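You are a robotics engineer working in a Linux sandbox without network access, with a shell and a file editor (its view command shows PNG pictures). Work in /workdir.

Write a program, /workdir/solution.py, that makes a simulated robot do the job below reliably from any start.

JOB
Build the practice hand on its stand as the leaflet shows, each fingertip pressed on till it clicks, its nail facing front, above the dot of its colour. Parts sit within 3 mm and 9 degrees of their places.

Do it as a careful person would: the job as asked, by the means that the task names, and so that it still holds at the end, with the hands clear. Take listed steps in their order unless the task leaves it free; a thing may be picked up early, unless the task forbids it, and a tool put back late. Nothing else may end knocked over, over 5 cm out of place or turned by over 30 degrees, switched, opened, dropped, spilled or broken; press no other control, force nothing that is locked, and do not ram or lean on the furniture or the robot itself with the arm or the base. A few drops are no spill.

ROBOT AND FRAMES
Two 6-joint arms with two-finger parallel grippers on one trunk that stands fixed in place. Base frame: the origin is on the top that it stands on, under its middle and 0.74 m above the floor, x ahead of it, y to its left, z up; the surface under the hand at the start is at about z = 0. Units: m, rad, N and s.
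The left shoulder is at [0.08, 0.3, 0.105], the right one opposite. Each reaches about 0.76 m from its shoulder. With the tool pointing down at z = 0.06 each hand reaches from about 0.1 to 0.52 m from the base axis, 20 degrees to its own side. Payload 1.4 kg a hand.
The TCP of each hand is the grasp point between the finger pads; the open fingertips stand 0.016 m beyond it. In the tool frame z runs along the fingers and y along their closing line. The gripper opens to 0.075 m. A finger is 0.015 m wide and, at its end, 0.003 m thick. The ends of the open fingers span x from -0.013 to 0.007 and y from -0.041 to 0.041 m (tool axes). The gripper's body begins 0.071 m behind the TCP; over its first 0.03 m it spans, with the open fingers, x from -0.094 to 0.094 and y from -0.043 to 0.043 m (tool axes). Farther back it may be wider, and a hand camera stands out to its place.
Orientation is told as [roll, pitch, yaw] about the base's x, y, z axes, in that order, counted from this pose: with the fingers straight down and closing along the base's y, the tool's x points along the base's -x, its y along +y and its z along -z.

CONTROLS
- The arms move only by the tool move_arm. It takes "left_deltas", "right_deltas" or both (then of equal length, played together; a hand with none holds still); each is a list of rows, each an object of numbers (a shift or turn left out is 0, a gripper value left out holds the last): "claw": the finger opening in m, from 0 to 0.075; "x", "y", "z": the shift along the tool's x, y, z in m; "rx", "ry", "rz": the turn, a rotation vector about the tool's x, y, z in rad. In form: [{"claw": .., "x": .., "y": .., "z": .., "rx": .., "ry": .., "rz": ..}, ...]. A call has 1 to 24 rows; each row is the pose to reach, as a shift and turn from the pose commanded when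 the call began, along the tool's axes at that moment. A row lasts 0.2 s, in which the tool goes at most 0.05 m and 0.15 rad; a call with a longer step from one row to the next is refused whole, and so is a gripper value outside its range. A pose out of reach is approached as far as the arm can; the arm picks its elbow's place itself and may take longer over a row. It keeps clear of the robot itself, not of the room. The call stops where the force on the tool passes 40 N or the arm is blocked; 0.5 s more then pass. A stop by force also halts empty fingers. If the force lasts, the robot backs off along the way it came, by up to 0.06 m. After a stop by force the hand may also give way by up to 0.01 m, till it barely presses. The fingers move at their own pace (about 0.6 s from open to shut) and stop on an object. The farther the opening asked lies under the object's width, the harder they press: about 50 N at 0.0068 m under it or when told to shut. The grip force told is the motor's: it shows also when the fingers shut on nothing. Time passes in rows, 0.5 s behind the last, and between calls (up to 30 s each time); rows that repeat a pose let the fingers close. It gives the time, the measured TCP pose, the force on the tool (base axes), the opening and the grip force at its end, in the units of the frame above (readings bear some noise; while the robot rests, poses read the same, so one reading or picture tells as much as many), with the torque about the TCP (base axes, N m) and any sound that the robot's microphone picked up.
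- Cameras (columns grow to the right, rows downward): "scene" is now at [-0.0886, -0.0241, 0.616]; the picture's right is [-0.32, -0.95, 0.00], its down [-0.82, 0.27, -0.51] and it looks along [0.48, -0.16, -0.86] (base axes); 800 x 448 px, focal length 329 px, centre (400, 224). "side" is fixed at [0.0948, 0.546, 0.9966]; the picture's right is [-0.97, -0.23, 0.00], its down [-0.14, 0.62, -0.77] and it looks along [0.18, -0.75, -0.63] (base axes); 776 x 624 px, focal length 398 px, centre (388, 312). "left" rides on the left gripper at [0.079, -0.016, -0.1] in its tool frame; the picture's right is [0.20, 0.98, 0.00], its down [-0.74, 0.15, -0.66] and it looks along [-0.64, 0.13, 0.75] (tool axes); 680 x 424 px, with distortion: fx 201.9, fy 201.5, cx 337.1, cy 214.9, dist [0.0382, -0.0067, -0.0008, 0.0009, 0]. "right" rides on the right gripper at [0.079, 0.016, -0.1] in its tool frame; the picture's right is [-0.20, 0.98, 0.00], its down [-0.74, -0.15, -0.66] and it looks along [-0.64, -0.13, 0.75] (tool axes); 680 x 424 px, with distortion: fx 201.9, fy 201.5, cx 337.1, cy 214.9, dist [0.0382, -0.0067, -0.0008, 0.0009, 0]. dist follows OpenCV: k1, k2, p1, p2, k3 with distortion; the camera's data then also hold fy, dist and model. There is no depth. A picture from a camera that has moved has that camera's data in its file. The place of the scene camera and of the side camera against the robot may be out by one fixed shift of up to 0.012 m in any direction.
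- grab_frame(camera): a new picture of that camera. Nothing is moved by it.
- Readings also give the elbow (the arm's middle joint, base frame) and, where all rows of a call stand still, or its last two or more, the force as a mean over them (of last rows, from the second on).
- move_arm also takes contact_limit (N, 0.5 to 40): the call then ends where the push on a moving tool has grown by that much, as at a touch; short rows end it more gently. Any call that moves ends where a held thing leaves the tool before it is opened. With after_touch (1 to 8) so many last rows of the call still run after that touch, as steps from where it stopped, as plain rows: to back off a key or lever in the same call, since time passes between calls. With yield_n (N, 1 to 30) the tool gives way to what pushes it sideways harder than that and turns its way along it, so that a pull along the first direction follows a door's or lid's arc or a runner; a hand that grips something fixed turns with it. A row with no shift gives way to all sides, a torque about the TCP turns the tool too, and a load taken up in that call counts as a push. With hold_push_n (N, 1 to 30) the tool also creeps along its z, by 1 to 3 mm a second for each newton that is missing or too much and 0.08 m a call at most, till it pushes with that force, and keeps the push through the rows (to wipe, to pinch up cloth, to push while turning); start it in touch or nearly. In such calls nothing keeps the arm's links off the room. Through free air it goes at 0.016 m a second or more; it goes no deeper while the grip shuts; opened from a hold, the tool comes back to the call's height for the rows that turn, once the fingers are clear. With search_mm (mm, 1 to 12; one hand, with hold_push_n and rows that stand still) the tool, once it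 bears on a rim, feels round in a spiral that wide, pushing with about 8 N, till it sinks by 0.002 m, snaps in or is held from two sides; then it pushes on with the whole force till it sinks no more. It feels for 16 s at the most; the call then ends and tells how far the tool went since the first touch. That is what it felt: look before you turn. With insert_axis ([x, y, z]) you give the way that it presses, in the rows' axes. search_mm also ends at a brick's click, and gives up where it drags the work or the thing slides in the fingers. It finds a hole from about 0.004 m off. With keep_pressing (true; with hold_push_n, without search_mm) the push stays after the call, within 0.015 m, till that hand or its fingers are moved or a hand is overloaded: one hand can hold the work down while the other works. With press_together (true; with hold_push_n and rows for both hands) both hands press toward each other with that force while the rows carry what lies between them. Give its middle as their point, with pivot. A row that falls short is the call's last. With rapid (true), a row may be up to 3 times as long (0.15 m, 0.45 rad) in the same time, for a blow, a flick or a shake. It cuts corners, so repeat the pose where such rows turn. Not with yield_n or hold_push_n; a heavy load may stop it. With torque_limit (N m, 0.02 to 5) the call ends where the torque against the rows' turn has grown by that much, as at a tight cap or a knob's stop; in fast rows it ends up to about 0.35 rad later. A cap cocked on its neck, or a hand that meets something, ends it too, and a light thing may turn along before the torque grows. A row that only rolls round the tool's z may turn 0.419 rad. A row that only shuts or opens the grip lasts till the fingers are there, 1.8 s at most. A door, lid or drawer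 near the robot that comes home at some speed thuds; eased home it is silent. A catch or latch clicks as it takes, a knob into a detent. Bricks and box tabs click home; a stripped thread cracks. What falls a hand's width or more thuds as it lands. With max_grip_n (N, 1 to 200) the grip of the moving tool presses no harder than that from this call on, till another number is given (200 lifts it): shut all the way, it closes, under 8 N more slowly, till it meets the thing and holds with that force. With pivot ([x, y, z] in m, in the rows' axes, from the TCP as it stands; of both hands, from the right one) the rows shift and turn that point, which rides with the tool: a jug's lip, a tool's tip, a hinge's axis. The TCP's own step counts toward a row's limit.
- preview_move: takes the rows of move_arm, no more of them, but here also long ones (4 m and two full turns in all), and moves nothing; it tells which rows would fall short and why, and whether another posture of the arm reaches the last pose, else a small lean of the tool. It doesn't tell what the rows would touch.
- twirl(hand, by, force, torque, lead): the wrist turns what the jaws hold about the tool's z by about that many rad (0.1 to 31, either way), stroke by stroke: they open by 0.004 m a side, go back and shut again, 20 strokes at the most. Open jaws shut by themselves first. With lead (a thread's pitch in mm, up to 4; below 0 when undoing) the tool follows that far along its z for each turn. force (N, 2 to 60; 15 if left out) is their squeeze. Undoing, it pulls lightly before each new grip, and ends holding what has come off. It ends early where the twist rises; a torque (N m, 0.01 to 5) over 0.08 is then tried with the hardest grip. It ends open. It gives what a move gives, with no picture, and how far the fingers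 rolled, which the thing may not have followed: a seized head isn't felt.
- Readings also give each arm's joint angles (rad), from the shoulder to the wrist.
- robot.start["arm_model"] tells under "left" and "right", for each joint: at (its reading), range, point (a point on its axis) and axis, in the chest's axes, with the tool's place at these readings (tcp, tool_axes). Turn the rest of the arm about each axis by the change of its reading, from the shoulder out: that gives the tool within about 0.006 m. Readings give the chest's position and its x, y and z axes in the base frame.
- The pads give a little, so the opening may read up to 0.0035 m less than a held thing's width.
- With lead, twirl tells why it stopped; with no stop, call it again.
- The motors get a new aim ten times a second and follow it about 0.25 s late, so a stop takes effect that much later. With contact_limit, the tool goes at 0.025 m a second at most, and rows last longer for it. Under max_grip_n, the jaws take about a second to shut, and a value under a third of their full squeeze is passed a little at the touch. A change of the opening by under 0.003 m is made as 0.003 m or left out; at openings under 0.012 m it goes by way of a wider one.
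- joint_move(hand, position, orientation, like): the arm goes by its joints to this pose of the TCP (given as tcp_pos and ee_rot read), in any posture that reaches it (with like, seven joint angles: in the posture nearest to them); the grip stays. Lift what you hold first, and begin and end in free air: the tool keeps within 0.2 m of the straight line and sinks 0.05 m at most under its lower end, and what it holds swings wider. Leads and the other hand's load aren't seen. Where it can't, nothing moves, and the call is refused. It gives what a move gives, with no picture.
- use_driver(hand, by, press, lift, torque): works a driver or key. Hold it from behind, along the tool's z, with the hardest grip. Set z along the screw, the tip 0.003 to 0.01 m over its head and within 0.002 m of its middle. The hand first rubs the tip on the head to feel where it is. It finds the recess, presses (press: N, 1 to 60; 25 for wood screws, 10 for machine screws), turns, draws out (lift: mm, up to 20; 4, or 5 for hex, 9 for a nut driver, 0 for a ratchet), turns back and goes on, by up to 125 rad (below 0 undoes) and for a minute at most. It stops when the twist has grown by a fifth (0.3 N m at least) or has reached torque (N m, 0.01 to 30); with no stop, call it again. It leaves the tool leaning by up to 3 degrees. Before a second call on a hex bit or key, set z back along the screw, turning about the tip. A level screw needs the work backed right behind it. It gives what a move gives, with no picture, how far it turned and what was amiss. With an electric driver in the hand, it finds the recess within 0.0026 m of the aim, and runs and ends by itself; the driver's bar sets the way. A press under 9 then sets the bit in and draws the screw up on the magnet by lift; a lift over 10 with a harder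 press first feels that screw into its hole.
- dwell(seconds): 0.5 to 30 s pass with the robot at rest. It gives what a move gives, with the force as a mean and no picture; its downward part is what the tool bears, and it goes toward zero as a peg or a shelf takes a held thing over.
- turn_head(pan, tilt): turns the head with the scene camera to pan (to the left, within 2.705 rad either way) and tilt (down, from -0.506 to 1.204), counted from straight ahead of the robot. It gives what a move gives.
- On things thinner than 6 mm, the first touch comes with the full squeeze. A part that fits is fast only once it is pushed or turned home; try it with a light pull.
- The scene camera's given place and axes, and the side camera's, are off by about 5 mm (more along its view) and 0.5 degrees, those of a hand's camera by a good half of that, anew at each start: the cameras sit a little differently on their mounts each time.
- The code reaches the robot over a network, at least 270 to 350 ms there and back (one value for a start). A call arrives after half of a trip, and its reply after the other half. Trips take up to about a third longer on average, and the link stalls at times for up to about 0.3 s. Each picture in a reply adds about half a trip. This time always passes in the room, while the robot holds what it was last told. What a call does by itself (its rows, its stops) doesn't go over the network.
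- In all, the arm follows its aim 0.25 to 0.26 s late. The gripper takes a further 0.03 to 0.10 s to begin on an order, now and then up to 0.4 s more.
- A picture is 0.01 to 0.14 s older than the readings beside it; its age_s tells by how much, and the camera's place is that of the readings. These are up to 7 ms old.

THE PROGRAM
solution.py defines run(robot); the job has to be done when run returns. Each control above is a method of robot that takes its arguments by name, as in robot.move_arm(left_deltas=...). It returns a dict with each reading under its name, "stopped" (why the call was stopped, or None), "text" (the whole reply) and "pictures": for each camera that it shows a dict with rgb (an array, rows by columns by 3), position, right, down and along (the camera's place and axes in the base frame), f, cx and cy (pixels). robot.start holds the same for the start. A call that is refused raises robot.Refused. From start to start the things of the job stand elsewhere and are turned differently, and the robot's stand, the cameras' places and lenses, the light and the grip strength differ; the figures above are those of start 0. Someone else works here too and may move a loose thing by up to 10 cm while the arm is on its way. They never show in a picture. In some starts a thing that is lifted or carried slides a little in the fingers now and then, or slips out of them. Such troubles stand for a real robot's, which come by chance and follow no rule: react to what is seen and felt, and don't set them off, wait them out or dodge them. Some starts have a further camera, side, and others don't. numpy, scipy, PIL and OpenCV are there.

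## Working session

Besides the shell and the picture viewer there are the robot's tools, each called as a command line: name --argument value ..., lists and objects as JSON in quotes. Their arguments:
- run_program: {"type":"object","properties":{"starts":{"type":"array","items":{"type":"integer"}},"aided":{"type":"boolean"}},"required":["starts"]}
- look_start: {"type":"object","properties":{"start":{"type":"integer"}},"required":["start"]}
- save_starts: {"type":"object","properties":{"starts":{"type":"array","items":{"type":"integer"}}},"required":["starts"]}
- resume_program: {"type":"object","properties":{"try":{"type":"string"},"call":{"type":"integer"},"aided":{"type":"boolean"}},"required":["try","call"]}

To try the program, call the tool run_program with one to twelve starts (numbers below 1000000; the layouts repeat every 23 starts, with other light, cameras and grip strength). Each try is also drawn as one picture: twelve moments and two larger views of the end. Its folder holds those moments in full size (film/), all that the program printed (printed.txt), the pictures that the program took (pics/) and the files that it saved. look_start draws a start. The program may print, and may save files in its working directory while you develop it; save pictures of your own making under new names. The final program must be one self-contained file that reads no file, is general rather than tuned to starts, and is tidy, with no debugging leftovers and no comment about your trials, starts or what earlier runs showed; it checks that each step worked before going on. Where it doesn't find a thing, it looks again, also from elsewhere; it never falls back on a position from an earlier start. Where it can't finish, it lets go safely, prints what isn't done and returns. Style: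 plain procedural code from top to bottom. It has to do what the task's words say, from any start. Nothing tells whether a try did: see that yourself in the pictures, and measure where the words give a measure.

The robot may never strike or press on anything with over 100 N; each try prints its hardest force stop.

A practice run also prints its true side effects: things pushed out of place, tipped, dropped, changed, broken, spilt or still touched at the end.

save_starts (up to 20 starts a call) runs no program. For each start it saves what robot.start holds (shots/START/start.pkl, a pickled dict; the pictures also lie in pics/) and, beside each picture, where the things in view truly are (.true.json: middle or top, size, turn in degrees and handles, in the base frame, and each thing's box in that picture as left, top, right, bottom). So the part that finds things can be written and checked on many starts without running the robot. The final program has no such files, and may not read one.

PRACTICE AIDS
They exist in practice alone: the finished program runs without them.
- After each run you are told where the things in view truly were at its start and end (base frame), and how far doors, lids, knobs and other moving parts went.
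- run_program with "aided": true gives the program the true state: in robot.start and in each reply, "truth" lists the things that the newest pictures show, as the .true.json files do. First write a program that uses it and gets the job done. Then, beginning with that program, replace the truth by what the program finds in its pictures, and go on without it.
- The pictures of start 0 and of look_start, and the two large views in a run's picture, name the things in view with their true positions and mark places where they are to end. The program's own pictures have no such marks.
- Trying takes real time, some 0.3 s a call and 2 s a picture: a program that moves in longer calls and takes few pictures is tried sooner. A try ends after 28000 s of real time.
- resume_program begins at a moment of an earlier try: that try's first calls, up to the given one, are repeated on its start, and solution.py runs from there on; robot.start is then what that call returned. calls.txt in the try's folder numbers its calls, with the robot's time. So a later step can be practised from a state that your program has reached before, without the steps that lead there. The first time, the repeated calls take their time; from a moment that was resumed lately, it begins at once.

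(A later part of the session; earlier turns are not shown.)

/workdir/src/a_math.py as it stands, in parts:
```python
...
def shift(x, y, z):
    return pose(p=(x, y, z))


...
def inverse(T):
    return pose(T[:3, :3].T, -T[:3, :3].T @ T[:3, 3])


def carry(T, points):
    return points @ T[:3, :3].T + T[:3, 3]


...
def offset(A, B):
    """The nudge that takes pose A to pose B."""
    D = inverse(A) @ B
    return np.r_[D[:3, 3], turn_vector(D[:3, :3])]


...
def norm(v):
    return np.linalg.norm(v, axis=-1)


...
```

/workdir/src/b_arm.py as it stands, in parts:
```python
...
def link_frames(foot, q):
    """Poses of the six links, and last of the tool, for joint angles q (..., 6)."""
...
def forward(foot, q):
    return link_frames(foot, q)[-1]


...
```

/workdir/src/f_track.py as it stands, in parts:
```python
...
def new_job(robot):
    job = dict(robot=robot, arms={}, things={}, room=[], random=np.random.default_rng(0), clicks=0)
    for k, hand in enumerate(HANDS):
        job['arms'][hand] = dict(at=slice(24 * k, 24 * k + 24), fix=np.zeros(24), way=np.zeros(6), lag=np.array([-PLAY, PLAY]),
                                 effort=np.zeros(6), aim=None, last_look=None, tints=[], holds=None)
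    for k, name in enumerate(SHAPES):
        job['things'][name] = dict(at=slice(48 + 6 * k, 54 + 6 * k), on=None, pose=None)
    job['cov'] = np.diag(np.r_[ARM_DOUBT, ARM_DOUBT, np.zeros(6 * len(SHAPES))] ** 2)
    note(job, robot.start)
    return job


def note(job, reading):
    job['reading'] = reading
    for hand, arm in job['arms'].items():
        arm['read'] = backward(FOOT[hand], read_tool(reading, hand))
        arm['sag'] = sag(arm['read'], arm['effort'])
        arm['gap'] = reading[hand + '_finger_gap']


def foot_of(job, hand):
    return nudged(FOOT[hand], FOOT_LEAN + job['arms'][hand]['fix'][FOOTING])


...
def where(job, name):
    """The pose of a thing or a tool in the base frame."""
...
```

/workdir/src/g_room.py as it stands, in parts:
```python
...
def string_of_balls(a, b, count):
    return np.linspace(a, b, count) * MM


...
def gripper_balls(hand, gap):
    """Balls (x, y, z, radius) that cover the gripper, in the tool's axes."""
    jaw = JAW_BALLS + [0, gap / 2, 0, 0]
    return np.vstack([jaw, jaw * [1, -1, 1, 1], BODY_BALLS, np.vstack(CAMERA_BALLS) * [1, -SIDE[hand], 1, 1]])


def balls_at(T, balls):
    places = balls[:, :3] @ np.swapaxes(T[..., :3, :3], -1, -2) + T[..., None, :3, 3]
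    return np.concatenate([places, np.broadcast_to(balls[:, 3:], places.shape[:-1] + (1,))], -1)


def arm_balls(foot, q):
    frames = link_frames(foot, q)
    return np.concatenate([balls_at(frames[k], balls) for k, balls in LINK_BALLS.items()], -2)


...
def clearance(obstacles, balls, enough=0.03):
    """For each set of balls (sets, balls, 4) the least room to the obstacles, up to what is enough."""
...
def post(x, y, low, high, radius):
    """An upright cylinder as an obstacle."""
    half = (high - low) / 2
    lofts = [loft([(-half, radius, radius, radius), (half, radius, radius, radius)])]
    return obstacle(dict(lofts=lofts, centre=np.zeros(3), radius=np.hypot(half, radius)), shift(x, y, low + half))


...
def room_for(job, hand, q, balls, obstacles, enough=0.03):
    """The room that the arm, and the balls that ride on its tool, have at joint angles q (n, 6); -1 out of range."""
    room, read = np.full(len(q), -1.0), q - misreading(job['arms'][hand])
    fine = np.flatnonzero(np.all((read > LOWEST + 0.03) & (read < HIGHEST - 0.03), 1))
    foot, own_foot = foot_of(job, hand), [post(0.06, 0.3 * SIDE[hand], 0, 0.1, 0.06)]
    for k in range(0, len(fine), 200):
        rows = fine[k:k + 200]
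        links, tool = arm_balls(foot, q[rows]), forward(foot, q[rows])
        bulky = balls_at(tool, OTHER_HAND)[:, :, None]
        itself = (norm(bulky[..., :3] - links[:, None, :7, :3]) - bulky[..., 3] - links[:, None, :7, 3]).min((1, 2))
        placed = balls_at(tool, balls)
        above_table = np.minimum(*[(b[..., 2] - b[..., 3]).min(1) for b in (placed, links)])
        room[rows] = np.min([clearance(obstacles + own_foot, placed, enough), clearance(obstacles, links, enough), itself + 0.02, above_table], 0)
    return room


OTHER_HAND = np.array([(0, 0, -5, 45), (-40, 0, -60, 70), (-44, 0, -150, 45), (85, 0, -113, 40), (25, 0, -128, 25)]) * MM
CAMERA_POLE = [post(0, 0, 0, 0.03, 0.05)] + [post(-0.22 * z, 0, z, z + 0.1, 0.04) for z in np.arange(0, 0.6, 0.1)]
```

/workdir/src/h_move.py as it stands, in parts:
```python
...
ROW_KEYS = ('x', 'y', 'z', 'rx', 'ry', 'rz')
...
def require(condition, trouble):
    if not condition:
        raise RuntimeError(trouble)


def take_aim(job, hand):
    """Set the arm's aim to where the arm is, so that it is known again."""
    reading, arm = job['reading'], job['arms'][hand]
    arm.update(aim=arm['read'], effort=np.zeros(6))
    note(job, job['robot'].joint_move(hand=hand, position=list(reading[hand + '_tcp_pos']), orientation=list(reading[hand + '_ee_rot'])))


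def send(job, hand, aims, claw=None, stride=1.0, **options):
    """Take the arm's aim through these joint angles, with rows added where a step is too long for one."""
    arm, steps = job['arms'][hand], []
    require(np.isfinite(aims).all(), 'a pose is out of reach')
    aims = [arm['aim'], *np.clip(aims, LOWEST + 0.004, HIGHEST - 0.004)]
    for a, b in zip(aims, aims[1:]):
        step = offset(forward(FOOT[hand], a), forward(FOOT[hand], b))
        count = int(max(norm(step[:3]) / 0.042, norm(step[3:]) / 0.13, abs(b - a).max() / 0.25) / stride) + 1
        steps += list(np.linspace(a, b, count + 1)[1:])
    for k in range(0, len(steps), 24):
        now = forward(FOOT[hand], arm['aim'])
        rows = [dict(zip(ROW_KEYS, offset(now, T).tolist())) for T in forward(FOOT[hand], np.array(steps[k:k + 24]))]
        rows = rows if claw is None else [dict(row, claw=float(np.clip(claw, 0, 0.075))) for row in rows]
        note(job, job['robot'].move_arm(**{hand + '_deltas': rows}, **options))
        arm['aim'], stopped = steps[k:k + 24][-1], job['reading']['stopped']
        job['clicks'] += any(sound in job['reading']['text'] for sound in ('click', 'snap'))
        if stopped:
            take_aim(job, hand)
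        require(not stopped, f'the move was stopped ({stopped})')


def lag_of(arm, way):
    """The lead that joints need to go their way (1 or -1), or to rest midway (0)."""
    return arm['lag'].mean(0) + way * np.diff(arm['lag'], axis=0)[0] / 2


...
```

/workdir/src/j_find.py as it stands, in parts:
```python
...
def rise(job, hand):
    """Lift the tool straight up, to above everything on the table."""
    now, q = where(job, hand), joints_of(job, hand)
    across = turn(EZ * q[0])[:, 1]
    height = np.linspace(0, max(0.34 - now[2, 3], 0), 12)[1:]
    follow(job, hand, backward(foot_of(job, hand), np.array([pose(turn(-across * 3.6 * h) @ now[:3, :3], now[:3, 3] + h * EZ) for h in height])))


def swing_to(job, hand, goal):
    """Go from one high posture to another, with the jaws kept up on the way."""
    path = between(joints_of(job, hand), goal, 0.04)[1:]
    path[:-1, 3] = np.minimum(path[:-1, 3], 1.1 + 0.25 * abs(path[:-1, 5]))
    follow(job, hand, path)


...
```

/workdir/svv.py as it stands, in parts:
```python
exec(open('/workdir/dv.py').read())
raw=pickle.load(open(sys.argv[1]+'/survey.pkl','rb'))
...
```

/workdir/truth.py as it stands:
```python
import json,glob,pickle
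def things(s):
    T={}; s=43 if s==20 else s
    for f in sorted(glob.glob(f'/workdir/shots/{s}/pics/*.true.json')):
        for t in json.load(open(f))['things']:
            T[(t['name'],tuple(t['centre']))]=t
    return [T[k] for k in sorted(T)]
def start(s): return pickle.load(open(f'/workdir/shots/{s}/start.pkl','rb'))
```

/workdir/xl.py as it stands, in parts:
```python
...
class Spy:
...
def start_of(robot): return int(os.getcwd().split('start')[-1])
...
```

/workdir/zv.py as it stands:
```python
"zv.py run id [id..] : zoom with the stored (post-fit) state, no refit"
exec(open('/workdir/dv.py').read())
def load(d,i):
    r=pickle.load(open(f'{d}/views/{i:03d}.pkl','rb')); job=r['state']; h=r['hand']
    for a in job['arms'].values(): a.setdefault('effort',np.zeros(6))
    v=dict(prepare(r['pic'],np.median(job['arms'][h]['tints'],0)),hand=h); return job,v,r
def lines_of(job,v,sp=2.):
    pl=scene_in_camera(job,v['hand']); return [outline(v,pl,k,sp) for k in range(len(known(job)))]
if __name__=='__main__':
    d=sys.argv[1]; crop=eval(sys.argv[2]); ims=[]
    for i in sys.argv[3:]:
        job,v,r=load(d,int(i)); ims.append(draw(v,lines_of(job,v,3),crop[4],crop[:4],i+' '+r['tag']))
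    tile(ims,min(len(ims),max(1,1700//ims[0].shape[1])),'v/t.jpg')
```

```bash
cd /workdir; cp solution.py old/collect.py; python - <<'E'
s=open('src/h_move.py').read()
old=s[s.index("        arm['aim'], stopped = steps"):s.index("def lag_of")]
new='''        arm['aim'], text = steps[k:k + 24][-1], job['reading']['text']
        stopped = job['reading']['stopped'] or ('it fell short' if 'short by' in text else None)
        job['clicks'] += 'click' in text or 'snap' in text
        if stopped:
            take_aim(job, hand)
        require(not stopped, f'the move was stopped ({stopped})')


'''
s=s.replace(old,new)
old=s[s.index("    note(job, job['robot'].joint_move"):s.index("def send")]
new='''    try:
        note(job, job['robot'].joint_move(hand=hand, position=list(reading[hand + '_tcp_pos']), orientation=list(reading[hand + '_ee_rot'])))
        arm['aim_known'] = True
    except job['robot'].Refused:
        arm['aim_known'] = False


'''
s=s.replace(old,new)
open('src/h_move.py','w').write(s)
E
cat > solution.py <<'E'
exec(open('/workdir/xl.py').read())
def run(robot):
    out=sys.stdout; sys.stdout=open('log.txt','w')
    s=start_of(robot); job=new_job(Spy(robot)); rng=np.random.default_rng(s); data=[]
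    for h in HANDS: take_aim(job,h); rise(job,h); swing_to(job,h,PARKED[h])
    h='right' if s%2==0 else 'left'
    swing_to(job,h,np.array([-.3*SIDE[h],-.2,1.6,1.3,0,0]))
    q0=job['arms'][h]['aim']; foot=FOOT[h]; now=forward(foot,q0)
    while len(data)<900:
        q=rng.uniform(LOWEST+.05,HIGHEST-.05); q[0]=-SIDE[h]*rng.uniform(-.5,2.4)
        fr=link_frames(np.eye(4),q); T=forward(foot,q)
        if fr[4][0,3]*np.cos(q[0])+fr[4][1,3]*np.sin(q[0])<.05 or T[2,2]>.4 or not .0<T[2,3]<.3: continue
        b=np.concatenate([arm_balls(foot,q[None]),balls_at(T[None],gripper_balls(h,.075))],1)
        if (b[...,2]-b[...,3]).min()<0: continue
        links=arm_balls(foot,q[None]); bulky=balls_at(T[None],OTHER_HAND)[:,:,None]
        it=(norm(bulky[...,:3]-links[:,None,:7,:3])-bulky[...,3]-links[:,None,:7,3]).min()+.02
        c=min(clearance(CAMERA_POLE,b,.1)[0],clearance([post(.06,.3*SIDE[h],0,.1,.06)],b[:,17:],.1)[0],it)
        if not -.02<c<.04: continue
        path=q0+(q-q0)*(1-np.linspace(1,0,25)[1:,None]**1.7)
        rows=[dict(zip(ROW_KEYS,offset(now,T).tolist())) for T in forward(foot,path)]
        try: r=robot.preview_move(**{h+'_deltas':rows})
        except robot.Refused as e: print('refused',e); data.append(None); continue
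        data.append((h,path,r['text']))
        if len(data)<12: print(round(c,3),r['text'])
    pickle.dump(data,open('body.pkl','wb'))
    sys.stdout=out
E
```

```text
(no output)
```

run_program --starts '[2]'

```text
start 2: the program ran to its end; ended at 381 s after 907 calls; force stops 0; side effects: none; picture: runs/025_start2/film.png
truly, at the start (base frame, m): hand stand middle [0.395, -0.277, 0.012], turned 116.0 degrees; practice little finger middle [0.12, -0.127, 0.033], turned 135.0 degrees; wrist piece middle [0.685, -0.43, 0.033], turned 138.0 degrees; palm piece middle [0.614, -0.507, 0.055], turned 138.0 degrees; practice finger middle [0.175, -0.182, 0.041], turned 135.0 degrees; practice long finger middle [0.093, -0.1, 0.047], turned 135.0 degrees; practice finger middle [0.065, -0.072, 0.041], turned 135.0 degrees; practice thumb middle [0.018, -0.141, 0.027], turned 97.0 degrees; blue fingertip middle [0.219, -0.084, 0.034], turned 135.0 degrees; teal fingertip middle [0.136, -0.001, 0.034], turned 135.0 degrees; yellow fingertip middle [0.246, -0.111, 0.034], turned 135.0 degrees; pink fingertip middle [0.164, -0.029, 0.034], turned 135.0 degrees; red fingertip middle [0.191, -0.056, 0.034], turned 135.0 degrees; practice hand leaflet middle [0.283, -0.591, 0.133], turned 143.0 degrees; palm holder middle [0.648, -0.47, 0.01], turned 138.0 degrees; finger holder middle [0.156, -0.092, 0.012], turned 135.0 degrees
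truly, at the end (base frame, m): hand stand middle [0.395, -0.277, 0.012], turned 116.0 degrees; practice little finger middle [0.12, -0.127, 0.033], turned 135.0 degrees; wrist piece middle [0.685, -0.43, 0.033], turned 138.0 degrees; palm piece middle [0.614, -0.507, 0.055], turned 138.0 degrees; practice finger middle [0.175, -0.182, 0.041], turned 135.0 degrees; practice long finger middle [0.093, -0.1, 0.047], turned 135.0 degrees; practice finger middle [0.065, -0.072, 0.041], turned 135.0 degrees; practice thumb middle [0.018, -0.141, 0.027], turned 97.0 degrees; blue fingertip middle [0.219, -0.084, 0.034], turned 135.0 degrees; teal fingertip middle [0.136, -0.001, 0.034], turned 135.0 degrees; yellow fingertip middle [0.246, -0.111, 0.034], turned 135.0 degrees; pink fingertip middle [0.164, -0.029, 0.034], turned 135.0 degrees; red fingertip middle [0.191, -0.056, 0.034], turned 135.0 degrees; finger holder middle [0.156, -0.092, 0.012], turned 135.0 degrees; practice hand leaflet middle [0.283, -0.591, 0.133], turned 143.0 degrees
```

```bash
cd /workdir; head -c 1800 runs/025_start2/log.txt; cat > t8.py <<'E'
exec(open('/workdir/dv.py').read())
import re,collections
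D=[d for d in pickle.load(open('runs/025_start2/body.pkl','rb')) if d]
print(collections.Counter(re.sub(r'[0-9.]+','#',w) for h,p,t in D for w in re.findall(r'row \d+: ([^;)]*)',t)[:1]).most_common(8))
E
python t8.py
```

```text
-0.013 right hand would fall short: row 20, 21, 22, 23, 24 (row 20: the arm would meet the robot's body; short by 0.013 m and 0.07 rad; no clear posture reaches the last pose from here; it does with the tool turned by [-0.14, -0.14, 0.175] rad about the base axes)
0.03 right hand would fall short: row 11, 12, 13, 14, 15, 16, 17, 18, 19, 20, 21, 22, 23, 24 (row 11: the arm would meet the robot's body; short by 0.012 m and 0.052 rad; another posture of the arm reaches the last pose)
-0.003 right hand would fall short: row 13, 14, 15, 16, 17, 18, 19, 20, 21, 22, 23, 24 (row 13: the arm would meet the other arm; short by 0.027 m and 0.052 rad; no clear posture reaches the last pose from here; it does with the tool turned by [0.209, -0.105, -0.122] rad about the base axes)
0.035 every row is in reach
0.029 every row is in reach
0.011 right hand would fall short: row 11, 12, 13, 14, 15, 16, 17, 18, 19, 20, 21, 22, 23, 24 (row 11: the arm would meet the robot's body; short by 0.031 m and 0.035 rad; another posture of the arm reaches the last pose)
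0.002 right hand would fall short: row 16, 17, 18, 19 (row 16: the arm would meet the robot's body; short by 0.019 m and 0.052 rad; another posture of the arm reaches the last pose)
0.026 every row is in reach
-0.011 every row is in reach
0.021 every row is in reach
-0.008 right hand would fall short: row 18, 19, 20, 21, 22, 23, 24 (row 18: the arm would meet the other arm; short by 0.02 m and 0.087 rad; another posture of the arm reaches the last pose)
[("the arm would meet the robot's body", 246), ('the arm would meet the other arm', 184), ('joint # at its end (# is at the shoulder', 5)]
```

```bash
cd /workdir; cat > t8.py <<'E'
exec(open('/workdir/dv.py').read())
import re,collections
D=[d for d in pickle.load(open('runs/025_start2/body.pkl','rb')) if d]
h='right'; foot=FOOT[h]
ok=[];bad=[];oth=[]
for _,p,t in D:
    m=re.search(r'\(row (\d+): ([^;)]*)',t)
    if m is None: ok+=list(p[4:]); continue
    k=int(m.group(1))-1; ok+=list(p[4:k])
    if 'body' in m.group(2): bad.append(p[k])
    elif 'other' in m.group(2): oth.append(p[k])
ok,bad,oth=map(np.array,(ok,bad,oth))
def feats(q):
    links=arm_balls(foot,q); T=forward(foot,q); g=balls_at(T,gripper_balls(h,.075)); bulky=balls_at(T,OTHER_HAND)[:,:,None]
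    it=(norm(bulky[...,:3]-links[:,None,:7,:3])-bulky[...,3]-links[:,None,:7,3]).min((1,2))+.02
    oh='left'; qo=PARKED[oh]; ob=np.vstack([arm_balls(FOOT[oh],qo),balls_at(forward(FOOT[oh],qo),OTHER_HAND)])
    O=[post(x,y,z-r,z+r,r) for x,y,z,r in ob]+[post(.06,.3,0,.1,.06)]
    return np.c_[clearance(CAMERA_POLE,g,.2),clearance(CAMERA_POLE,links,.2),clearance([post(.06,-.3,0,.1,.06)],g,.2),it,np.minimum(clearance(O,g,.2),clearance(O,links,.2))]*1e3
fo,fb,fx=feats(ok),feats(bad),feats(oth)
print('cols: pole-grip pole-links foot itself other')
for name,f in(('body',fb),('other',fx)):
    w=f.argmin(1)
    for k in range(5): print(name,k,(w==k).sum(),np.percentile(f[w==k,k],[0,25,50,75,90,100]).round() if (w==k).any() else '')
w=fo.argmin(1)
for k in range(5): print('ok',k,np.percentile(fo[w==k,k],[0,1,5,25]).round())
i=np.argsort(-fb.min(1))[:14]; print(np.c_[fb[i].round(),bad[i].round(2),forward(foot,bad[i])[:,:3,3].round(3)])
i=np.argsort(-fx.min(1))[:6]; print(np.c_[fx[i].round(),oth[i].round(2),forward(foot,oth[i])[:,:3,3].round(3)])
pickle.dump((ok,bad,oth),open('body1.pkl','wb'))
E
python t8.py
```

```text
cols: pole-grip pole-links foot itself other
body 0 146 [-54. -32. -24. -16.  -7.  26.]
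body 1 36 [-62. -41. -36. -20.  -6.  30.]
body 2 20 [-11.   0.   6.  12.  16.  30.]
body 3 42 [-25.  -8.   1.   8.  20.  28.]
body 4 2 [-1.  6. 13. 20. 24. 26.]
other 0 10 [-52. -18. -12.  -8.  -6.  -5.]
other 1 0 
other 2 0 
other 3 0 
other 4 174 [-59. -34. -25. -13.   2.  30.]
ok 0 [-42. -20. -10.  15.]
ok 1 [-41. -31. -19.  10.]
ok 2 [-10.  -4.   4.  20.]
ok 3 [-24. -11.   1.  29.]
ok 4 [-37. -24. -14.  11.]
[[102.     30.     32.     41.    200.      1.84   -0.54    2.52    1.22   -1.19   -1.66   -0.107  -0.214   0.114]
 [115.     54.     30.     42.    200.      2.12   -0.7     2.63    0.84   -1.01   -1.18   -0.124  -0.229   0.086]
 [200.    200.     34.     28.    200.     -0.36   -0.01    2.77    0.91    1.34   -0.87    0.095  -0.495   0.111]
 [ 26.    131.    114.    114.    160.      1.18   -0.39    2.93   -1.27   -1.05   -1.55    0.06    0.019   0.236]
 [ 37.     91.    200.    112.     26.      1.32    0.89    1.21    1.34   -1.35   -0.32    0.001   0.118   0.095]
 [ 71.     56.     27.     26.    200.      1.83   -0.79    2.72    0.86   -0.46    1.58   -0.089  -0.181   0.07 ]
 [ 85.     38.     34.     22.    200.      1.91    0.05    2.63    1.3     1.24   -0.45    0.184  -0.162   0.132]
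 [ 22.    156.     55.     31.    200.      1.41   -1.35    2.87    0.51   -0.89   -1.86   -0.008  -0.086   0.153]
 [115.     39.     23.     21.    200.      1.68   -0.26    2.98    0.29    1.29   -1.86    0.217  -0.153   0.084]
 [ 20.    124.    102.     82.    200.      1.56   -1.1     2.67    0.51   -0.96   -1.66   -0.048  -0.087   0.186]
 [ 55.     71.     25.     20.    200.      2.18   -0.57    2.83    0.77    1.13   -0.77    0.145  -0.136   0.097]
 [ 19.    139.     24.     39.    200.      1.09   -0.58    2.61    0.78   -1.17   -1.06    0.01   -0.097   0.098]
 [ 53.     47.     25.     19.    200.      2.05   -0.58    2.75    0.8     0.86   -0.6     0.138  -0.143   0.068]
 [ 18.     53.     99.     90.    200.      1.75   -0.76    2.46    0.83   -0.72   -1.69   -0.055  -0.093   0.141]]
[[ 34.     98.    200.    214.     30.      1.43    0.18    1.27    1.07   -0.78   -0.94    0.026   0.117   0.262]
 [ 71.     69.    200.    120.     30.      1.5     0.39    1.08    1.26    0.43   -0.03    0.159   0.103   0.21 ]
 [ 72.     67.    200.    255.     28.      1.51    0.08    1.59    0.28    0.28   -0.11    0.141   0.186   0.277]
 [ 29.     42.    200.    192.     20.      1.65    0.13    1.32    0.82    0.33   -0.53    0.101   0.142   0.283]
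 [122.     66.    200.    258.     19.      1.51    0.48    1.26    0.21    0.85    0.07    0.218   0.241   0.253]
 [ 82.     52.    200.    203.     13.      1.57    0.37    1.12    0.67    0.9    -0.04    0.193   0.176   0.294]]
```

```bash
cd /workdir; export OMP_NUM_THREADS=1 OPENBLAS_NUM_THREADS=1; cat > t8.py <<'E'
exec(open('/workdir/dv.py').read())
import re
from scipy.optimize import least_squares
D=[d for d in pickle.load(open('runs/025_start2/body.pkl','rb')) if d]
foot=FOOT['right']; ok=[];bad=[]
for _,p,t in D:
    m=re.search(r'\(row (\d+): ([^;)]*)',t)
    if m is None: ok+=list(p[[-1,-6,-10,-13]]); continue
    k=int(m.group(1))-1; ok+=list(p[max(k-2,0):k])
    if 'body' in m.group(2):
        bad.append(p[k]); rows=[int(x) for x in re.findall(r'\d+',t[:t.index('(')])]
        if rows[-1]>k+3: bad.append(p[rows[-1]-1])
Q=np.array(ok+bad); y=np.r_[np.ones(len(ok)),-np.ones(len(bad))]; fr=link_frames(foot,Q); print(len(ok),len(bad))
def seg(P,a,b):
    a=a[...,None,:] if a.ndim>1 else a; b=b[...,None,:] if b.ndim>1 else b
    t=np.clip(((P-a)*(b-a)).sum(-1)/((b-a)**2).sum(-1),0,1); return norm(P-a-t[...,None]*(b-a))
def parts(x):
    H=x[:20].reshape(5,4)*MM; g=balls_at(fr[6],H)
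    L=np.concatenate([balls_at(fr[2],string_of_balls((-60,0,20,x[20]),(-60,0,245,x[21]),7)),balls_at(fr[3],np.array([[0,0,74,x[22]]])*MM)],1)
    A=np.concatenate([g,L],1)
    pole=seg(A[...,:3],np.array([x[23],0,0])*MM,np.array([x[24],0,500])*MM)-A[...,3]-x[25]*MM
    ft=seg(A[...,:3],np.array([60,-300,0])*MM,np.array([60,-300,x[26]])*MM)-A[...,3]-x[27]*MM
    up=seg(g[...,:3],fr[1][:,:3,3],(fr[1]@shift(0,0,.264))[:,:3,3])-g[...,3]-x[28]*MM
    return np.c_[pole.min(1),ft.min(1),up.min(1)]*1e3
x0=np.r_[(OTHER_HAND*1e3).ravel(),40,40,40,0,-110,30,100,55,50.]
def res(x):
    f=parts(x).min(1); return np.r_[np.logaddexp(0,-y*f/2)*np.where(y<0,1.5,1),(x-x0)/25]
best=None; rng=np.random.default_rng(0)
for k in range(8):
    r=least_squares(res,x0+rng.normal(0,12*(k>0),len(x0)),loss='soft_l1',max_nfev=60)
    if best is None or r.cost<best.cost: best=r
    print(round(r.cost),end=' ')
x=best.x; f=parts(x).min(1); print(); print(x[:20].reshape(5,4).round(),x[20:].round())
for m in(0,3,6,10,15): print(m,'bad passed',(f[y<0]>m).sum(),'ok refused',(f[y>0]<m).sum())
E
python t8.py
```

```text
2730 461
1337 1337 1333 1321 1274 1434 1337 1338 
[[   9.   12.    9.   33.]
 [ -39.    0.  -66.   82.]
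 [-112.  -12. -185.   35.]
 [  95.   17. -103.   24.]
 [  46.   22. -112.   33.]] [  59.   74.   13.   -5. -222.   43.   66.   66.   32.]
0 bad passed 106 ok refused 170
3 bad passed 73 ok refused 241
6 bad passed 53 ok refused 312
10 bad passed 34 ok refused 416
15 bad passed 22 ok refused 566
```

```bash
cd /workdir; python - <<'E'
s=open('src/g_room.py').read()
s=s.replace('''    foot, own_foot = foot_of(job, hand), [post(0.06, 0.3 * SIDE[hand], 0, 0.1, 0.06)]
''','''    foot, own_foot = foot_of(job, hand), [post(0.06, 0.3 * SIDE[hand], 0, 0.11, 0.07)]
''')
s=s.replace('''        room[rows] = np.min([clearance(obstacles + own_foot, placed, enough), clearance(obstacles, links, enough), itself + 0.02, above_table], 0)
''','''        wrist = carry(inverse(foot), (tool @ inverse(TCP))[:, :3, 3])
        off_axis = wrist[:, 0] * np.cos(q[rows, 0]) + wrist[:, 1] * np.sin(q[rows, 0]) - 0.045
        refused = [norm((read[rows] - each) * JOINT_REACH) - 0.02 for each in job['arms'][hand]['refused']]
        room[rows] = np.min([clearance(obstacles + own_foot, placed, enough), clearance(obstacles, links, enough), itself + 0.012, above_table, off_axis, *refused], 0)
''')
s=s.replace("post(-0.22 * z, 0, z, z + 0.1, 0.04)","post(-0.22 * z, 0, z, z + 0.1, 0.045)")
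open('src/g_room.py','w').write(s)
s=open('src/f_track.py').read()
s=s.replace("tints=[], holds=None)","tints=[], holds=None, refused=[])")
open('src/f_track.py','w').write(s)
s=open('src/h_move.py').read()
s=s.replace('''        if stopped:
            take_aim(job, hand)
''','''        if stopped:
            arm['refused'].append(arm['read'])
            take_aim(job, hand)
''')
open('src/h_move.py','w').write(s)
s=open('zv.py').read()
s=s.replace("a.setdefault('effort',np.zeros(6))","a.setdefault('effort',np.zeros(6)); a.setdefault('refused',[])")
open('zv.py','w').write(s)
E
cp old/collect.py solution.py; rm -rf runs/00* runs/01*; du -sh runs
```

```text
1.3G	runs
```

run_program --starts '[13,14,15,16,17,18,19,43,21,22]'

```text
start 13: the program ran to its end; ended at 193 s after 68 calls; force stops 0; side effects: none; picture: runs/026_start13/film.png
truly, at the start (base frame, m): hand stand middle [0.246, -0.188, 0.012], turned 2.0 degrees; practice little finger middle [0.367, -0.47, 0.033], turned -85.0 degrees; wrist piece middle [0.24, 0.125, 0.033], turned -88.0 degrees; palm piece middle [0.345, 0.127, 0.055], turned -88.0 degrees; practice finger middle [0.36, -0.392, 0.041], turned -85.0 degrees; practice long finger middle [0.37, -0.509, 0.047], turned -85.0 degrees; practice finger middle [0.373, -0.548, 0.041], turned -85.0 degrees; practice thumb middle [0.137, -0.565, 0.01], turned -84.0 degrees; blue fingertip middle [0.264, -0.44, 0.034], turned -85.0 degrees; teal fingertip middle [0.273, -0.556, 0.034], turned -85.0 degrees; yellow fingertip middle [0.274, -0.407, 0.024], turned -21.0 degrees; pink fingertip middle [0.27, -0.517, 0.034], turned -85.0 degrees; red fingertip middle [0.267, -0.478, 0.034], turned -85.0 degrees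; palm holder middle [0.295, 0.126, 0.01], turned -88.0 degrees; finger holder middle [0.317, -0.474, 0.012], turned -85.0 degrees; purple t-shirt middle [0.449, -0.806, 0.046], its own corners (two of the hem, then the upper outer ends) [[0.547, -0.849, 0.002], [0.515, -0.83, 0.002], [0.545, -0.767, 0.031], [0.544, -0.78, 0.004]], the middle of its top edge [0.39, -0.785, 0.079], 12% lying open
truly, at the end (base frame, m): hand stand middle [0.246, -0.188, 0.012], turned 2.0 degrees; practice little finger middle [0.367, -0.47, 0.033], turned -85.0 degrees; wrist piece middle [0.24, 0.125, 0.033], turned -88.0 degrees; palm piece middle [0.345, 0.127, 0.055], turned -88.0 degrees; practice finger middle [0.36, -0.392, 0.041], turned -85.0 degrees; practice long finger middle [0.37, -0.509, 0.047], turned -85.0 degrees; practice finger middle [0.373, -0.548, 0.041], turned -85.0 degrees; practice thumb middle [0.137, -0.565, 0.01], turned -84.0 degrees; blue fingertip middle [0.264, -0.44, 0.034], turned -85.0 degrees; teal fingertip middle [0.273, -0.556, 0.034], turned -85.0 degrees; yellow fingertip middle [0.274, -0.407, 0.024], turned -21.0 degrees; finger holder middle [0.317, -0.474, 0.012], turned -85.0 degrees

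start 14: the program ran to its end; ended at 190 s after 70 calls; force stops 0; side effects: none; picture: runs/026_start14/film.png
truly, at the start (base frame, m): hand stand middle [0.344, -0.221, 0.012], turned -107.0 degrees; practice little finger middle [0.115, -0.126, 0.033], turned 137.0 degrees; wrist piece middle [0.539, -0.296, 0.029], turned 163.0 degrees; palm piece middle [0.484, -0.458, 0.051], turned -69.0 degrees; practice finger middle [0.172, -0.179, 0.041], turned 137.0 degrees; practice long finger middle [0.087, -0.099, 0.047], turned 137.0 degrees; practice finger middle [0.059, -0.072, 0.041], turned 137.0 degrees; practice thumb middle [0.161, -0.25, 0.027], turned -92.0 degrees; blue fingertip middle [0.213, -0.079, 0.034], turned 137.0 degrees; teal fingertip middle [0.134, 0.011, 0.024], turned 61.0 degrees; yellow fingertip middle [0.241, -0.106, 0.034], turned 137.0 degrees; pink fingertip middle [0.156, -0.026, 0.034], turned 137.0 degrees; red fingertip middle [0.184, -0.052, 0.034], turned 137.0 degrees; palm holder middle [0.594, -0.507, 0.01], turned 125.0 degrees; practice hand leaflet middle [0.276, -0.59, 0.133], turned 133.0 degrees; finger holder middle [0.15, -0.089, 0.012], turned 137.0 degrees
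truly, at the end (base frame, m): hand stand middle [0.344, -0.221, 0.012], turned -107.0 degrees; practice little finger middle [0.115, -0.126, 0.033], turned 137.0 degrees; wrist piece middle [0.539, -0.296, 0.029], turned 163.0 degrees; palm piece middle [0.484, -0.458, 0.051], turned -69.0 degrees; practice finger middle [0.172, -0.179, 0.041], turned 137.0 degrees; practice long finger middle [0.087, -0.099, 0.047], turned 137.0 degrees; practice finger middle [0.059, -0.072, 0.041], turned 137.0 degrees; practice thumb middle [0.161, -0.25, 0.027], turned -92.0 degrees; blue fingertip middle [0.213, -0.079, 0.034], turned 137.0 degrees; teal fingertip middle [0.134, 0.011, 0.024], turned 61.0 degrees; yellow fingertip middle [0.241, -0.106, 0.034], turned 137.0 degrees; pink fingertip middle [0.156, -0.026, 0.034], turned 137.0 degrees; red fingertip middle [0.184, -0.052, 0.034], turned 137.0 degrees; practice hand leaflet middle [0.276, -0.59, 0.133], turned 133.0 degrees; finger holder middle [0.15, -0.089, 0.012], turned 137.0 degrees

start 15: the program ran to its end; ended at 226 s after 79 calls; force stops 0; side effects: none; picture: runs/026_start15/film.png
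truly, at the start (base frame, m): hand stand middle [0.347, -0.246, 0.012], turned -31.0 degrees; practice little finger middle [0.12, -0.127, 0.033], turned 135.0 degrees; wrist piece middle [0.661, -0.376, 0.031], turned 99.0 degrees; palm piece middle [0.517, -0.506, 0.055], turned 146.0 degrees; practice finger middle [0.175, -0.182, 0.041], turned 135.0 degrees; practice long finger middle [0.093, -0.1, 0.047], turned 135.0 degrees; practice finger middle [0.065, -0.072, 0.041], turned 135.0 degrees; practice thumb middle [0.163, 0.076, 0.027], turned 44.0 degrees; blue fingertip middle [0.219, -0.084, 0.034], turned 135.0 degrees; teal fingertip middle [0.136, -0.001, 0.034], turned 135.0 degrees; yellow fingertip middle [0.246, -0.111, 0.034], turned 135.0 degrees; pink fingertip middle [0.164, -0.029, 0.034], turned 135.0 degrees; red fingertip middle [0.191, -0.056, 0.034], turned 135.0 degrees; palm holder middle [0.546, -0.466, 0.01], turned 146.0 degrees; practice hand leaflet middle [0.255, -0.565, 0.133], turned 135.0 degrees; finger holder middle [0.156, -0.092, 0.012], turned 135.0 degrees
truly, at the end (base frame, m): hand stand middle [0.347, -0.246, 0.012], turned -31.0 degrees; practice little finger middle [0.12, -0.127, 0.033], turned 135.0 degrees; wrist piece middle [0.661, -0.376, 0.031], turned 99.0 degrees; palm piece middle [0.517, -0.506, 0.055], turned 146.0 degrees; practice finger middle [0.175, -0.182, 0.041], turned 135.0 degrees; practice long finger middle [0.093, -0.1, 0.047], turned 135.0 degrees; practice finger middle [0.065, -0.072, 0.041], turned 135.0 degrees; practice thumb middle [0.163, 0.076, 0.027], turned 44.0 degrees; blue fingertip middle [0.219, -0.084, 0.034], turned 135.0 degrees; teal fingertip middle [0.136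, -0.001, 0.034], turned 135.0 degrees; yellow fingertip middle [0.246, -0.111, 0.034], turned 135.0 degrees; pink fingertip middle [0.164, -0.029, 0.034], turned 135.0 degrees; red fingertip middle [0.191, -0.056, 0.034], turned 135.0 degrees; practice hand leaflet middle [0.255, -0.565, 0.133], turned 135.0 degrees

start 16: the program ran to its end; ended at 143 s after 53 calls; force stops 0; side effects: none; picture: runs/026_start16/film.png
truly, at the start (base frame, m): hand stand middle [0.428, -0.238, 0.012], turned -159.0 degrees; practice little finger middle [0.113, -0.124, 0.033], turned 137.0 degrees; wrist piece middle [0.637, -0.324, 0.019], turned 103.0 degrees; palm piece middle [0.476, -0.489, 0.055], turned 137.0 degrees; practice finger middle [0.17, -0.177, 0.041], turned 137.0 degrees; practice long finger middle [0.084, -0.098, 0.047], turned 137.0 degrees; practice finger middle [0.055, -0.072, 0.041], turned 137.0 degrees; practice thumb middle [0.141, -0.151, 0.031], turned 137.0 degrees; blue fingertip middle [0.209, -0.077, 0.034], turned 137.0 degrees; teal fingertip middle [0.123, 0.002, 0.034], turned 137.0 degrees; yellow fingertip middle [0.238, -0.104, 0.034], turned 137.0 degrees; pink fingertip middle [0.152, -0.024, 0.034], turned 137.0 degrees; red fingertip middle [0.181, -0.051, 0.034], turned 137.0 degrees; palm holder middle [0.51, -0.453, 0.01], turned 137.0 degrees; practice hand leaflet middle [0.255, -0.541, 0.133], turned 136.0 degrees; finger holder middle [0.147, -0.088, 0.012], turned 137.0 degrees
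truly, at the end (base frame, m): hand stand middle [0.428, -0.238, 0.012], turned -159.0 degrees; practice little finger middle [0.113, -0.124, 0.033], turned 137.0 degrees; wrist piece middle [0.637, -0.324, 0.019], turned 103.0 degrees; palm piece middle [0.476, -0.489, 0.055], turned 137.0 degrees; practice finger middle [0.17, -0.177, 0.041], turned 137.0 degrees; practice long finger middle [0.084, -0.098, 0.047], turned 137.0 degrees; practice finger middle [0.055, -0.072, 0.041], turned 137.0 degrees; practice thumb middle [0.141, -0.151, 0.031], turned 137.0 degrees; blue fingertip middle [0.209, -0.077, 0.034], turned 137.0 degrees; teal fingertip middle [0.123, 0.002, 0.034], turned 137.0 degrees; yellow fingertip middle [0.238, -0.104, 0.034], turned 137.0 degrees; pink fingertip middle [0.152, -0.024, 0.034], turned 137.0 degrees; red fingertip middle [0.181, -0.051, 0.034], turned 137.0 degrees; palm holder middle [0.51, -0.453, 0.01], turned 137.0 degrees; practice hand leaflet middle [0.255, -0.541, 0.133], turned 136.0 degrees

start 17: the program ran to its end; ended at 210 s after 77 calls; force stops 0; side effects: none; picture: runs/026_start17/film.png
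truly, at the start (base frame, m): hand stand middle [0.403, -0.253, 0.012], turned 156.0 degrees; practice little finger middle [0.12, -0.127, 0.033], turned 135.0 degrees; wrist piece middle [0.604, -0.438, 0.033], turned 139.0 degrees; palm piece middle [0.535, -0.517, 0.055], turned 139.0 degrees; practice finger middle [0.175, -0.182, 0.041], turned 135.0 degrees; practice long finger middle [0.093, -0.1, 0.047], turned 135.0 degrees; practice finger middle [0.065, -0.072, 0.041], turned 135.0 degrees; practice thumb middle [0.058, -0.147, 0.026], turned 167.0 degrees; blue fingertip middle [0.228, -0.074, 0.024], turned -157.0 degrees; teal fingertip middle [0.136, -0.001, 0.034], turned 135.0 degrees; yellow fingertip middle [0.275, -0.114, 0.024], turned 90.0 degrees; pink fingertip middle [0.164, -0.029, 0.034], turned 135.0 degrees; red fingertip middle [0.191, -0.056, 0.034], turned 135.0 degrees; palm holder middle [0.568, -0.48, 0.01], turned 139.0 degrees; practice hand leaflet middle [0.266, -0.583, 0.133], turned 141.0 degrees; finger holder middle [0.156, -0.092, 0.012], turned 135.0 degrees
truly, at the end (base frame, m): hand stand middle [0.403, -0.253, 0.012], turned 156.0 degrees; practice little finger middle [0.12, -0.127, 0.033], turned 135.0 degrees; wrist piece middle [0.604, -0.438, 0.033], turned 139.0 degrees; palm piece middle [0.535, -0.517, 0.055], turned 139.0 degrees; practice finger middle [0.175, -0.182, 0.041], turned 135.0 degrees; practice long finger middle [0.093, -0.1, 0.047], turned 135.0 degrees; practice finger middle [0.065, -0.072, 0.041], turned 135.0 degrees; practice thumb middle [0.058, -0.147, 0.026], turned 167.0 degrees; blue fingertip middle [0.228, -0.074, 0.024], turned -157.0 degrees; teal fingertip middle [0.136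, -0.001, 0.034], turned 135.0 degrees; yellow fingertip middle [0.275, -0.114, 0.024], turned 90.0 degrees; pink fingertip middle [0.164, -0.029, 0.034], turned 135.0 degrees; red fingertip middle [0.191, -0.056, 0.034], turned 135.0 degrees; practice hand leaflet middle [0.266, -0.583, 0.133], turned 141.0 degrees

start 18: the program ran to its end; ended at 192 s after 67 calls; force stops 0; side effects: none; picture: runs/026_start18/film.png
truly, at the start (base frame, m): hand stand middle [0.435, -0.219, 0.012], turned 3.0 degrees; practice little finger middle [0.12, -0.127, 0.033], turned 135.0 degrees; wrist piece middle [0.644, -0.414, 0.033], turned 125.0 degrees; palm piece middle [0.558, -0.474, 0.055], turned 125.0 degrees; practice finger middle [0.175, -0.182, 0.041], turned 135.0 degrees; practice long finger middle [0.093, -0.1, 0.047], turned 135.0 degrees; practice finger middle [0.065, -0.072, 0.041], turned 135.0 degrees; practice thumb middle [0.321, -0.069, 0.027], turned 62.0 degrees; blue fingertip middle [0.219, -0.084, 0.034], turned 135.0 degrees; teal fingertip middle [0.136, -0.001, 0.034], turned 135.0 degrees; yellow fingertip middle [0.246, -0.111, 0.034], turned 135.0 degrees; pink fingertip middle [0.164, -0.029, 0.034], turned 135.0 degrees; red fingertip middle [0.194, -0.043, 0.026], turned -81.0 degrees; practice hand leaflet middle [0.319, -0.517, 0.133], turned 135.0 degrees; palm holder middle [0.6, -0.445, 0.01], turned 125.0 degrees; finger holder middle [0.156, -0.092, 0.012], turned 135.0 degrees
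truly, at the end (base frame, m): hand stand middle [0.435, -0.219, 0.012], turned 3.0 degrees; practice little finger middle [0.12, -0.127, 0.033], turned 135.0 degrees; wrist piece middle [0.644, -0.414, 0.033], turned 125.0 degrees; palm piece middle [0.558, -0.474, 0.055], turned 125.0 degrees; practice finger middle [0.175, -0.182, 0.041], turned 135.0 degrees; practice long finger middle [0.093, -0.1, 0.047], turned 135.0 degrees; practice finger middle [0.065, -0.072, 0.041], turned 135.0 degrees; practice thumb middle [0.321, -0.069, 0.027], turned 62.0 degrees; blue fingertip middle [0.219, -0.084, 0.034], turned 135.0 degrees; teal fingertip middle [0.136, -0.001, 0.034], turned 135.0 degrees; yellow fingertip middle [0.246, -0.111, 0.034], turned 135.0 degrees; pink fingertip middle [0.164, -0.029, 0.034], turned 135.0 degrees; red fingertip middle [0.194, -0.043, 0.026], turned -81.0 degrees; practice hand leaflet middle [0.319, -0.517, 0.133], turned 135.0 degrees

start 19: the program ran to its end; ended at 155 s after 59 calls; force stops 0; side effects: none; picture: runs/026_start19/film.png
truly, at the start (base frame, m): hand stand middle [0.269, -0.214, 0.012], turned 143.0 degrees; practice little finger middle [0.355, -0.475, 0.033], turned -90.0 degrees; wrist piece middle [0.178, 0.144, 0.033], turned -98.0 degrees; palm piece middle [0.282, 0.128, 0.055], turned -98.0 degrees; practice finger middle [0.355, -0.397, 0.041], turned -90.0 degrees; practice long finger middle [0.355, -0.514, 0.047], turned -90.0 degrees; practice finger middle [0.355, -0.553, 0.041], turned -90.0 degrees; practice thumb middle [0.441, -0.42, 0.027], turned 160.0 degrees; blue fingertip middle [0.255, -0.436, 0.034], turned -90.0 degrees; yellow fingertip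 middle [0.255, -0.397, 0.034], turned -90.0 degrees; pink fingertip middle [0.255, -0.514, 0.034], turned -90.0 degrees; red fingertip middle [0.255, -0.475, 0.034], turned -90.0 degrees; finger holder middle [0.305, -0.475, 0.012], turned -90.0 degrees; palm holder middle [0.233, 0.136, 0.01], turned -98.0 degrees; practice hand leaflet middle [0.513, 0.013, 0.133], turned -93.0 degrees; purple t-shirt middle [0.449, -0.806, 0.046], its own corners (two of the hem, then the upper outer ends) [[0.547, -0.849, 0.002], [0.515, -0.83, 0.002], [0.545, -0.767, 0.031], [0.544, -0.78, 0.004]], the middle of its top edge [0.39, -0.785, 0.079], 12% lying open
truly, at the end (base frame, m): hand stand middle [0.269, -0.214, 0.012], turned 143.0 degrees; practice little finger middle [0.355, -0.475, 0.033], turned -90.0 degrees; wrist piece middle [0.178, 0.144, 0.033], turned -98.0 degrees; palm piece middle [0.282, 0.128, 0.055], turned -98.0 degrees; practice finger middle [0.355, -0.397, 0.041], turned -90.0 degrees; practice long finger middle [0.355, -0.514, 0.047], turned -90.0 degrees; practice finger middle [0.355, -0.553, 0.041], turned -90.0 degrees; practice thumb middle [0.441, -0.42, 0.027], turned 160.0 degrees; blue fingertip middle [0.255, -0.436, 0.034], turned -90.0 degrees; yellow fingertip middle [0.255, -0.397, 0.034], turned -90.0 degrees; pink fingertip middle [0.255, -0.514, 0.034], turned -90.0 degrees; red fingertip middle [0.255, -0.475, 0.034], turned -90.0 degrees; finger holder middle [0.305, -0.475, 0.012], turned -90.0 degrees

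start 43: the program ran to its end; ended at 223 s after 77 calls; force stops 0; side effects: none; picture: runs/026_start43/film.png
truly, at the start (base frame, m): hand stand middle [0.397, -0.264, 0.012], turned 108.0 degrees; practice little finger middle [0.12, -0.127, 0.033], turned 135.0 degrees; wrist piece middle [0.603, -0.423, 0.033], turned 139.0 degrees; palm piece middle [0.469, -0.594, 0.039], turned -41.0 degrees; practice finger middle [0.175, -0.182, 0.041], turned 135.0 degrees; practice long finger middle [0.093, -0.1, 0.047], turned 135.0 degrees; practice finger middle [0.065, -0.072, 0.041], turned 135.0 degrees; practice thumb middle [0.112, 0.046, 0.027], turned -118.0 degrees; blue fingertip middle [0.219, -0.084, 0.034], turned 135.0 degrees; teal fingertip middle [0.136, -0.001, 0.034], turned 135.0 degrees; yellow fingertip middle [0.246, -0.111, 0.034], turned 135.0 degrees; pink fingertip middle [0.164, -0.029, 0.034], turned 135.0 degrees; red fingertip middle [0.191, -0.056, 0.034], turned 135.0 degrees; palm holder middle [0.567, -0.465, 0.01], turned 139.0 degrees; practice hand leaflet middle [0.242, -0.549, 0.133], turned 141.0 degrees; finger holder middle [0.156, -0.092, 0.012], turned 135.0 degrees
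truly, at the end (base frame, m): hand stand middle [0.397, -0.264, 0.012], turned 108.0 degrees; practice little finger middle [0.12, -0.127, 0.033], turned 135.0 degrees; wrist piece middle [0.603, -0.423, 0.033], turned 139.0 degrees; palm piece middle [0.469, -0.594, 0.039], turned -41.0 degrees; practice finger middle [0.175, -0.182, 0.041], turned 135.0 degrees; practice long finger middle [0.093, -0.1, 0.047], turned 135.0 degrees; practice finger middle [0.065, -0.072, 0.041], turned 135.0 degrees; practice thumb middle [0.112, 0.046, 0.027], turned -118.0 degrees; blue fingertip middle [0.219, -0.084, 0.034], turned 135.0 degrees; teal fingertip middle [0.136, -0.001, 0.034], turned 135.0 degrees; yellow fingertip middle [0.246, -0.111, 0.034], turned 135.0 degrees; pink fingertip middle [0.164, -0.029, 0.034], turned 135.0 degrees; red fingertip middle [0.191, -0.056, 0.034], turned 135.0 degrees; palm holder middle [0.567, -0.465, 0.01], turned 139.0 degrees; practice hand leaflet middle [0.242, -0.549, 0.133], turned 141.0 degrees

start 21: the program ran to its end; ended at 127 s after 46 calls; force stops 0; side effects: none; picture: runs/026_start21/film.png
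truly, at the start (base frame, m): hand stand middle [0.353, -0.172, 0.012], turned -119.0 degrees; practice little finger middle [0.12, -0.127, 0.033], turned 135.0 degrees; wrist piece middle [0.6, -0.439, 0.033], turned 159.0 degrees; palm piece middle [0.561, -0.537, 0.055], turned 159.0 degrees; practice finger middle [0.175, -0.182, 0.041], turned 135.0 degrees; practice long finger middle [0.093, -0.1, 0.047], turned 135.0 degrees; practice finger middle [0.065, -0.072, 0.041], turned 135.0 degrees; practice thumb middle [0.133, -0.257, 0.027], turned 119.0 degrees; blue fingertip middle [0.219, -0.084, 0.034], turned 135.0 degrees; teal fingertip middle [0.136, -0.001, 0.034], turned 135.0 degrees; yellow fingertip middle [0.246, -0.111, 0.034], turned 135.0 degrees; pink fingertip middle [0.164, -0.029, 0.034], turned 135.0 degrees; red fingertip middle [0.191, -0.056, 0.034], turned 135.0 degrees; palm holder middle [0.58, -0.491, 0.01], turned 159.0 degrees; wax warmer middle [0.521, -0.203, -0.156], turned 135.0 degrees; finger holder middle [0.156, -0.092, 0.012], turned 135.0 degrees
truly, at the end (base frame, m): hand stand middle [0.353, -0.172, 0.012], turned -119.0 degrees; practice little finger middle [0.12, -0.127, 0.033], turned 135.0 degrees; wrist piece middle [0.6, -0.439, 0.033], turned 159.0 degrees; palm piece middle [0.561, -0.537, 0.055], turned 159.0 degrees; practice finger middle [0.175, -0.182, 0.041], turned 135.0 degrees; practice long finger middle [0.093, -0.1, 0.047], turned 135.0 degrees; practice finger middle [0.065, -0.072, 0.041], turned 135.0 degrees; practice thumb middle [0.133, -0.257, 0.027], turned 119.0 degrees; blue fingertip middle [0.219, -0.084, 0.034], turned 135.0 degrees; teal fingertip middle [0.136, -0.001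, 0.034], turned 135.0 degrees; yellow fingertip middle [0.246, -0.111, 0.034], turned 135.0 degrees; pink fingertip middle [0.164, -0.029, 0.034], turned 135.0 degrees; red fingertip middle [0.191, -0.056, 0.034], turned 135.0 degrees; finger holder middle [0.156, -0.092, 0.012], turned 135.0 degrees; palm holder middle [0.58, -0.491, 0.01], turned 159.0 degrees

start 22: the program ran to its end; ended at 214 s after 77 calls; force stops 0; side effects: none; picture: runs/026_start22/film.png
truly, at the start (base frame, m): hand stand middle [0.361, -0.261, 0.012], turned -155.0 degrees; practice little finger middle [0.114, -0.117, 0.033], turned 135.0 degrees; wrist piece middle [0.576, -0.434, 0.033], turned 122.0 degrees; palm piece middle [0.487, -0.489, 0.055], turned 122.0 degrees; practice finger middle [0.169, -0.171, 0.041], turned 135.0 degrees; practice long finger middle [0.086, -0.089, 0.047], turned 135.0 degrees; practice finger middle [0.058, -0.062, 0.041], turned 135.0 degrees; practice thumb middle [0.269, -0.134, 0.027], turned -48.0 degrees; blue fingertip middle [0.212, -0.073, 0.034], turned 135.0 degrees; teal fingertip middle [0.142, 0.013, 0.024], turned 29.0 degrees; yellow fingertip middle [0.24, -0.1, 0.034], turned 135.0 degrees; pink fingertip middle [0.157, -0.018, 0.034], turned 135.0 degrees; red fingertip middle [0.184, -0.045, 0.034], turned 135.0 degrees; palm holder middle [0.529, -0.463, 0.01], turned 122.0 degrees; practice hand leaflet middle [0.238, -0.556, 0.133], turned 139.0 degrees; finger holder middle [0.149, -0.081, 0.012], turned 135.0 degrees
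truly, at the end (base frame, m): hand stand middle [0.361, -0.261, 0.012], turned -155.0 degrees; practice little finger middle [0.114, -0.117, 0.033], turned 135.0 degrees; wrist piece middle [0.576, -0.434, 0.033], turned 122.0 degrees; palm piece middle [0.487, -0.489, 0.055], turned 122.0 degrees; practice finger middle [0.169, -0.171, 0.041], turned 135.0 degrees; practice long finger middle [0.086, -0.089, 0.047], turned 135.0 degrees; practice finger middle [0.058, -0.062, 0.041], turned 135.0 degrees; practice thumb middle [0.269, -0.134, 0.027], turned -48.0 degrees; blue fingertip middle [0.212, -0.073, 0.034], turned 135.0 degrees; teal fingertip middle [0.142, 0.013, 0.024], turned 29.0 degrees; yellow fingertip middle [0.24, -0.1, 0.034], turned 135.0 degrees; pink fingertip middle [0.157, -0.018, 0.034], turned 135.0 degrees; red fingertip middle [0.184, -0.045, 0.034], turned 135.0 degrees; finger holder middle [0.149, -0.081, 0.012], turned 135.0 degrees; practice hand leaflet middle [0.238, -0.556, 0.133], turned 139.0 degrees; palm holder middle [0.529, -0.463, 0.01], turned 122.0 degrees
```

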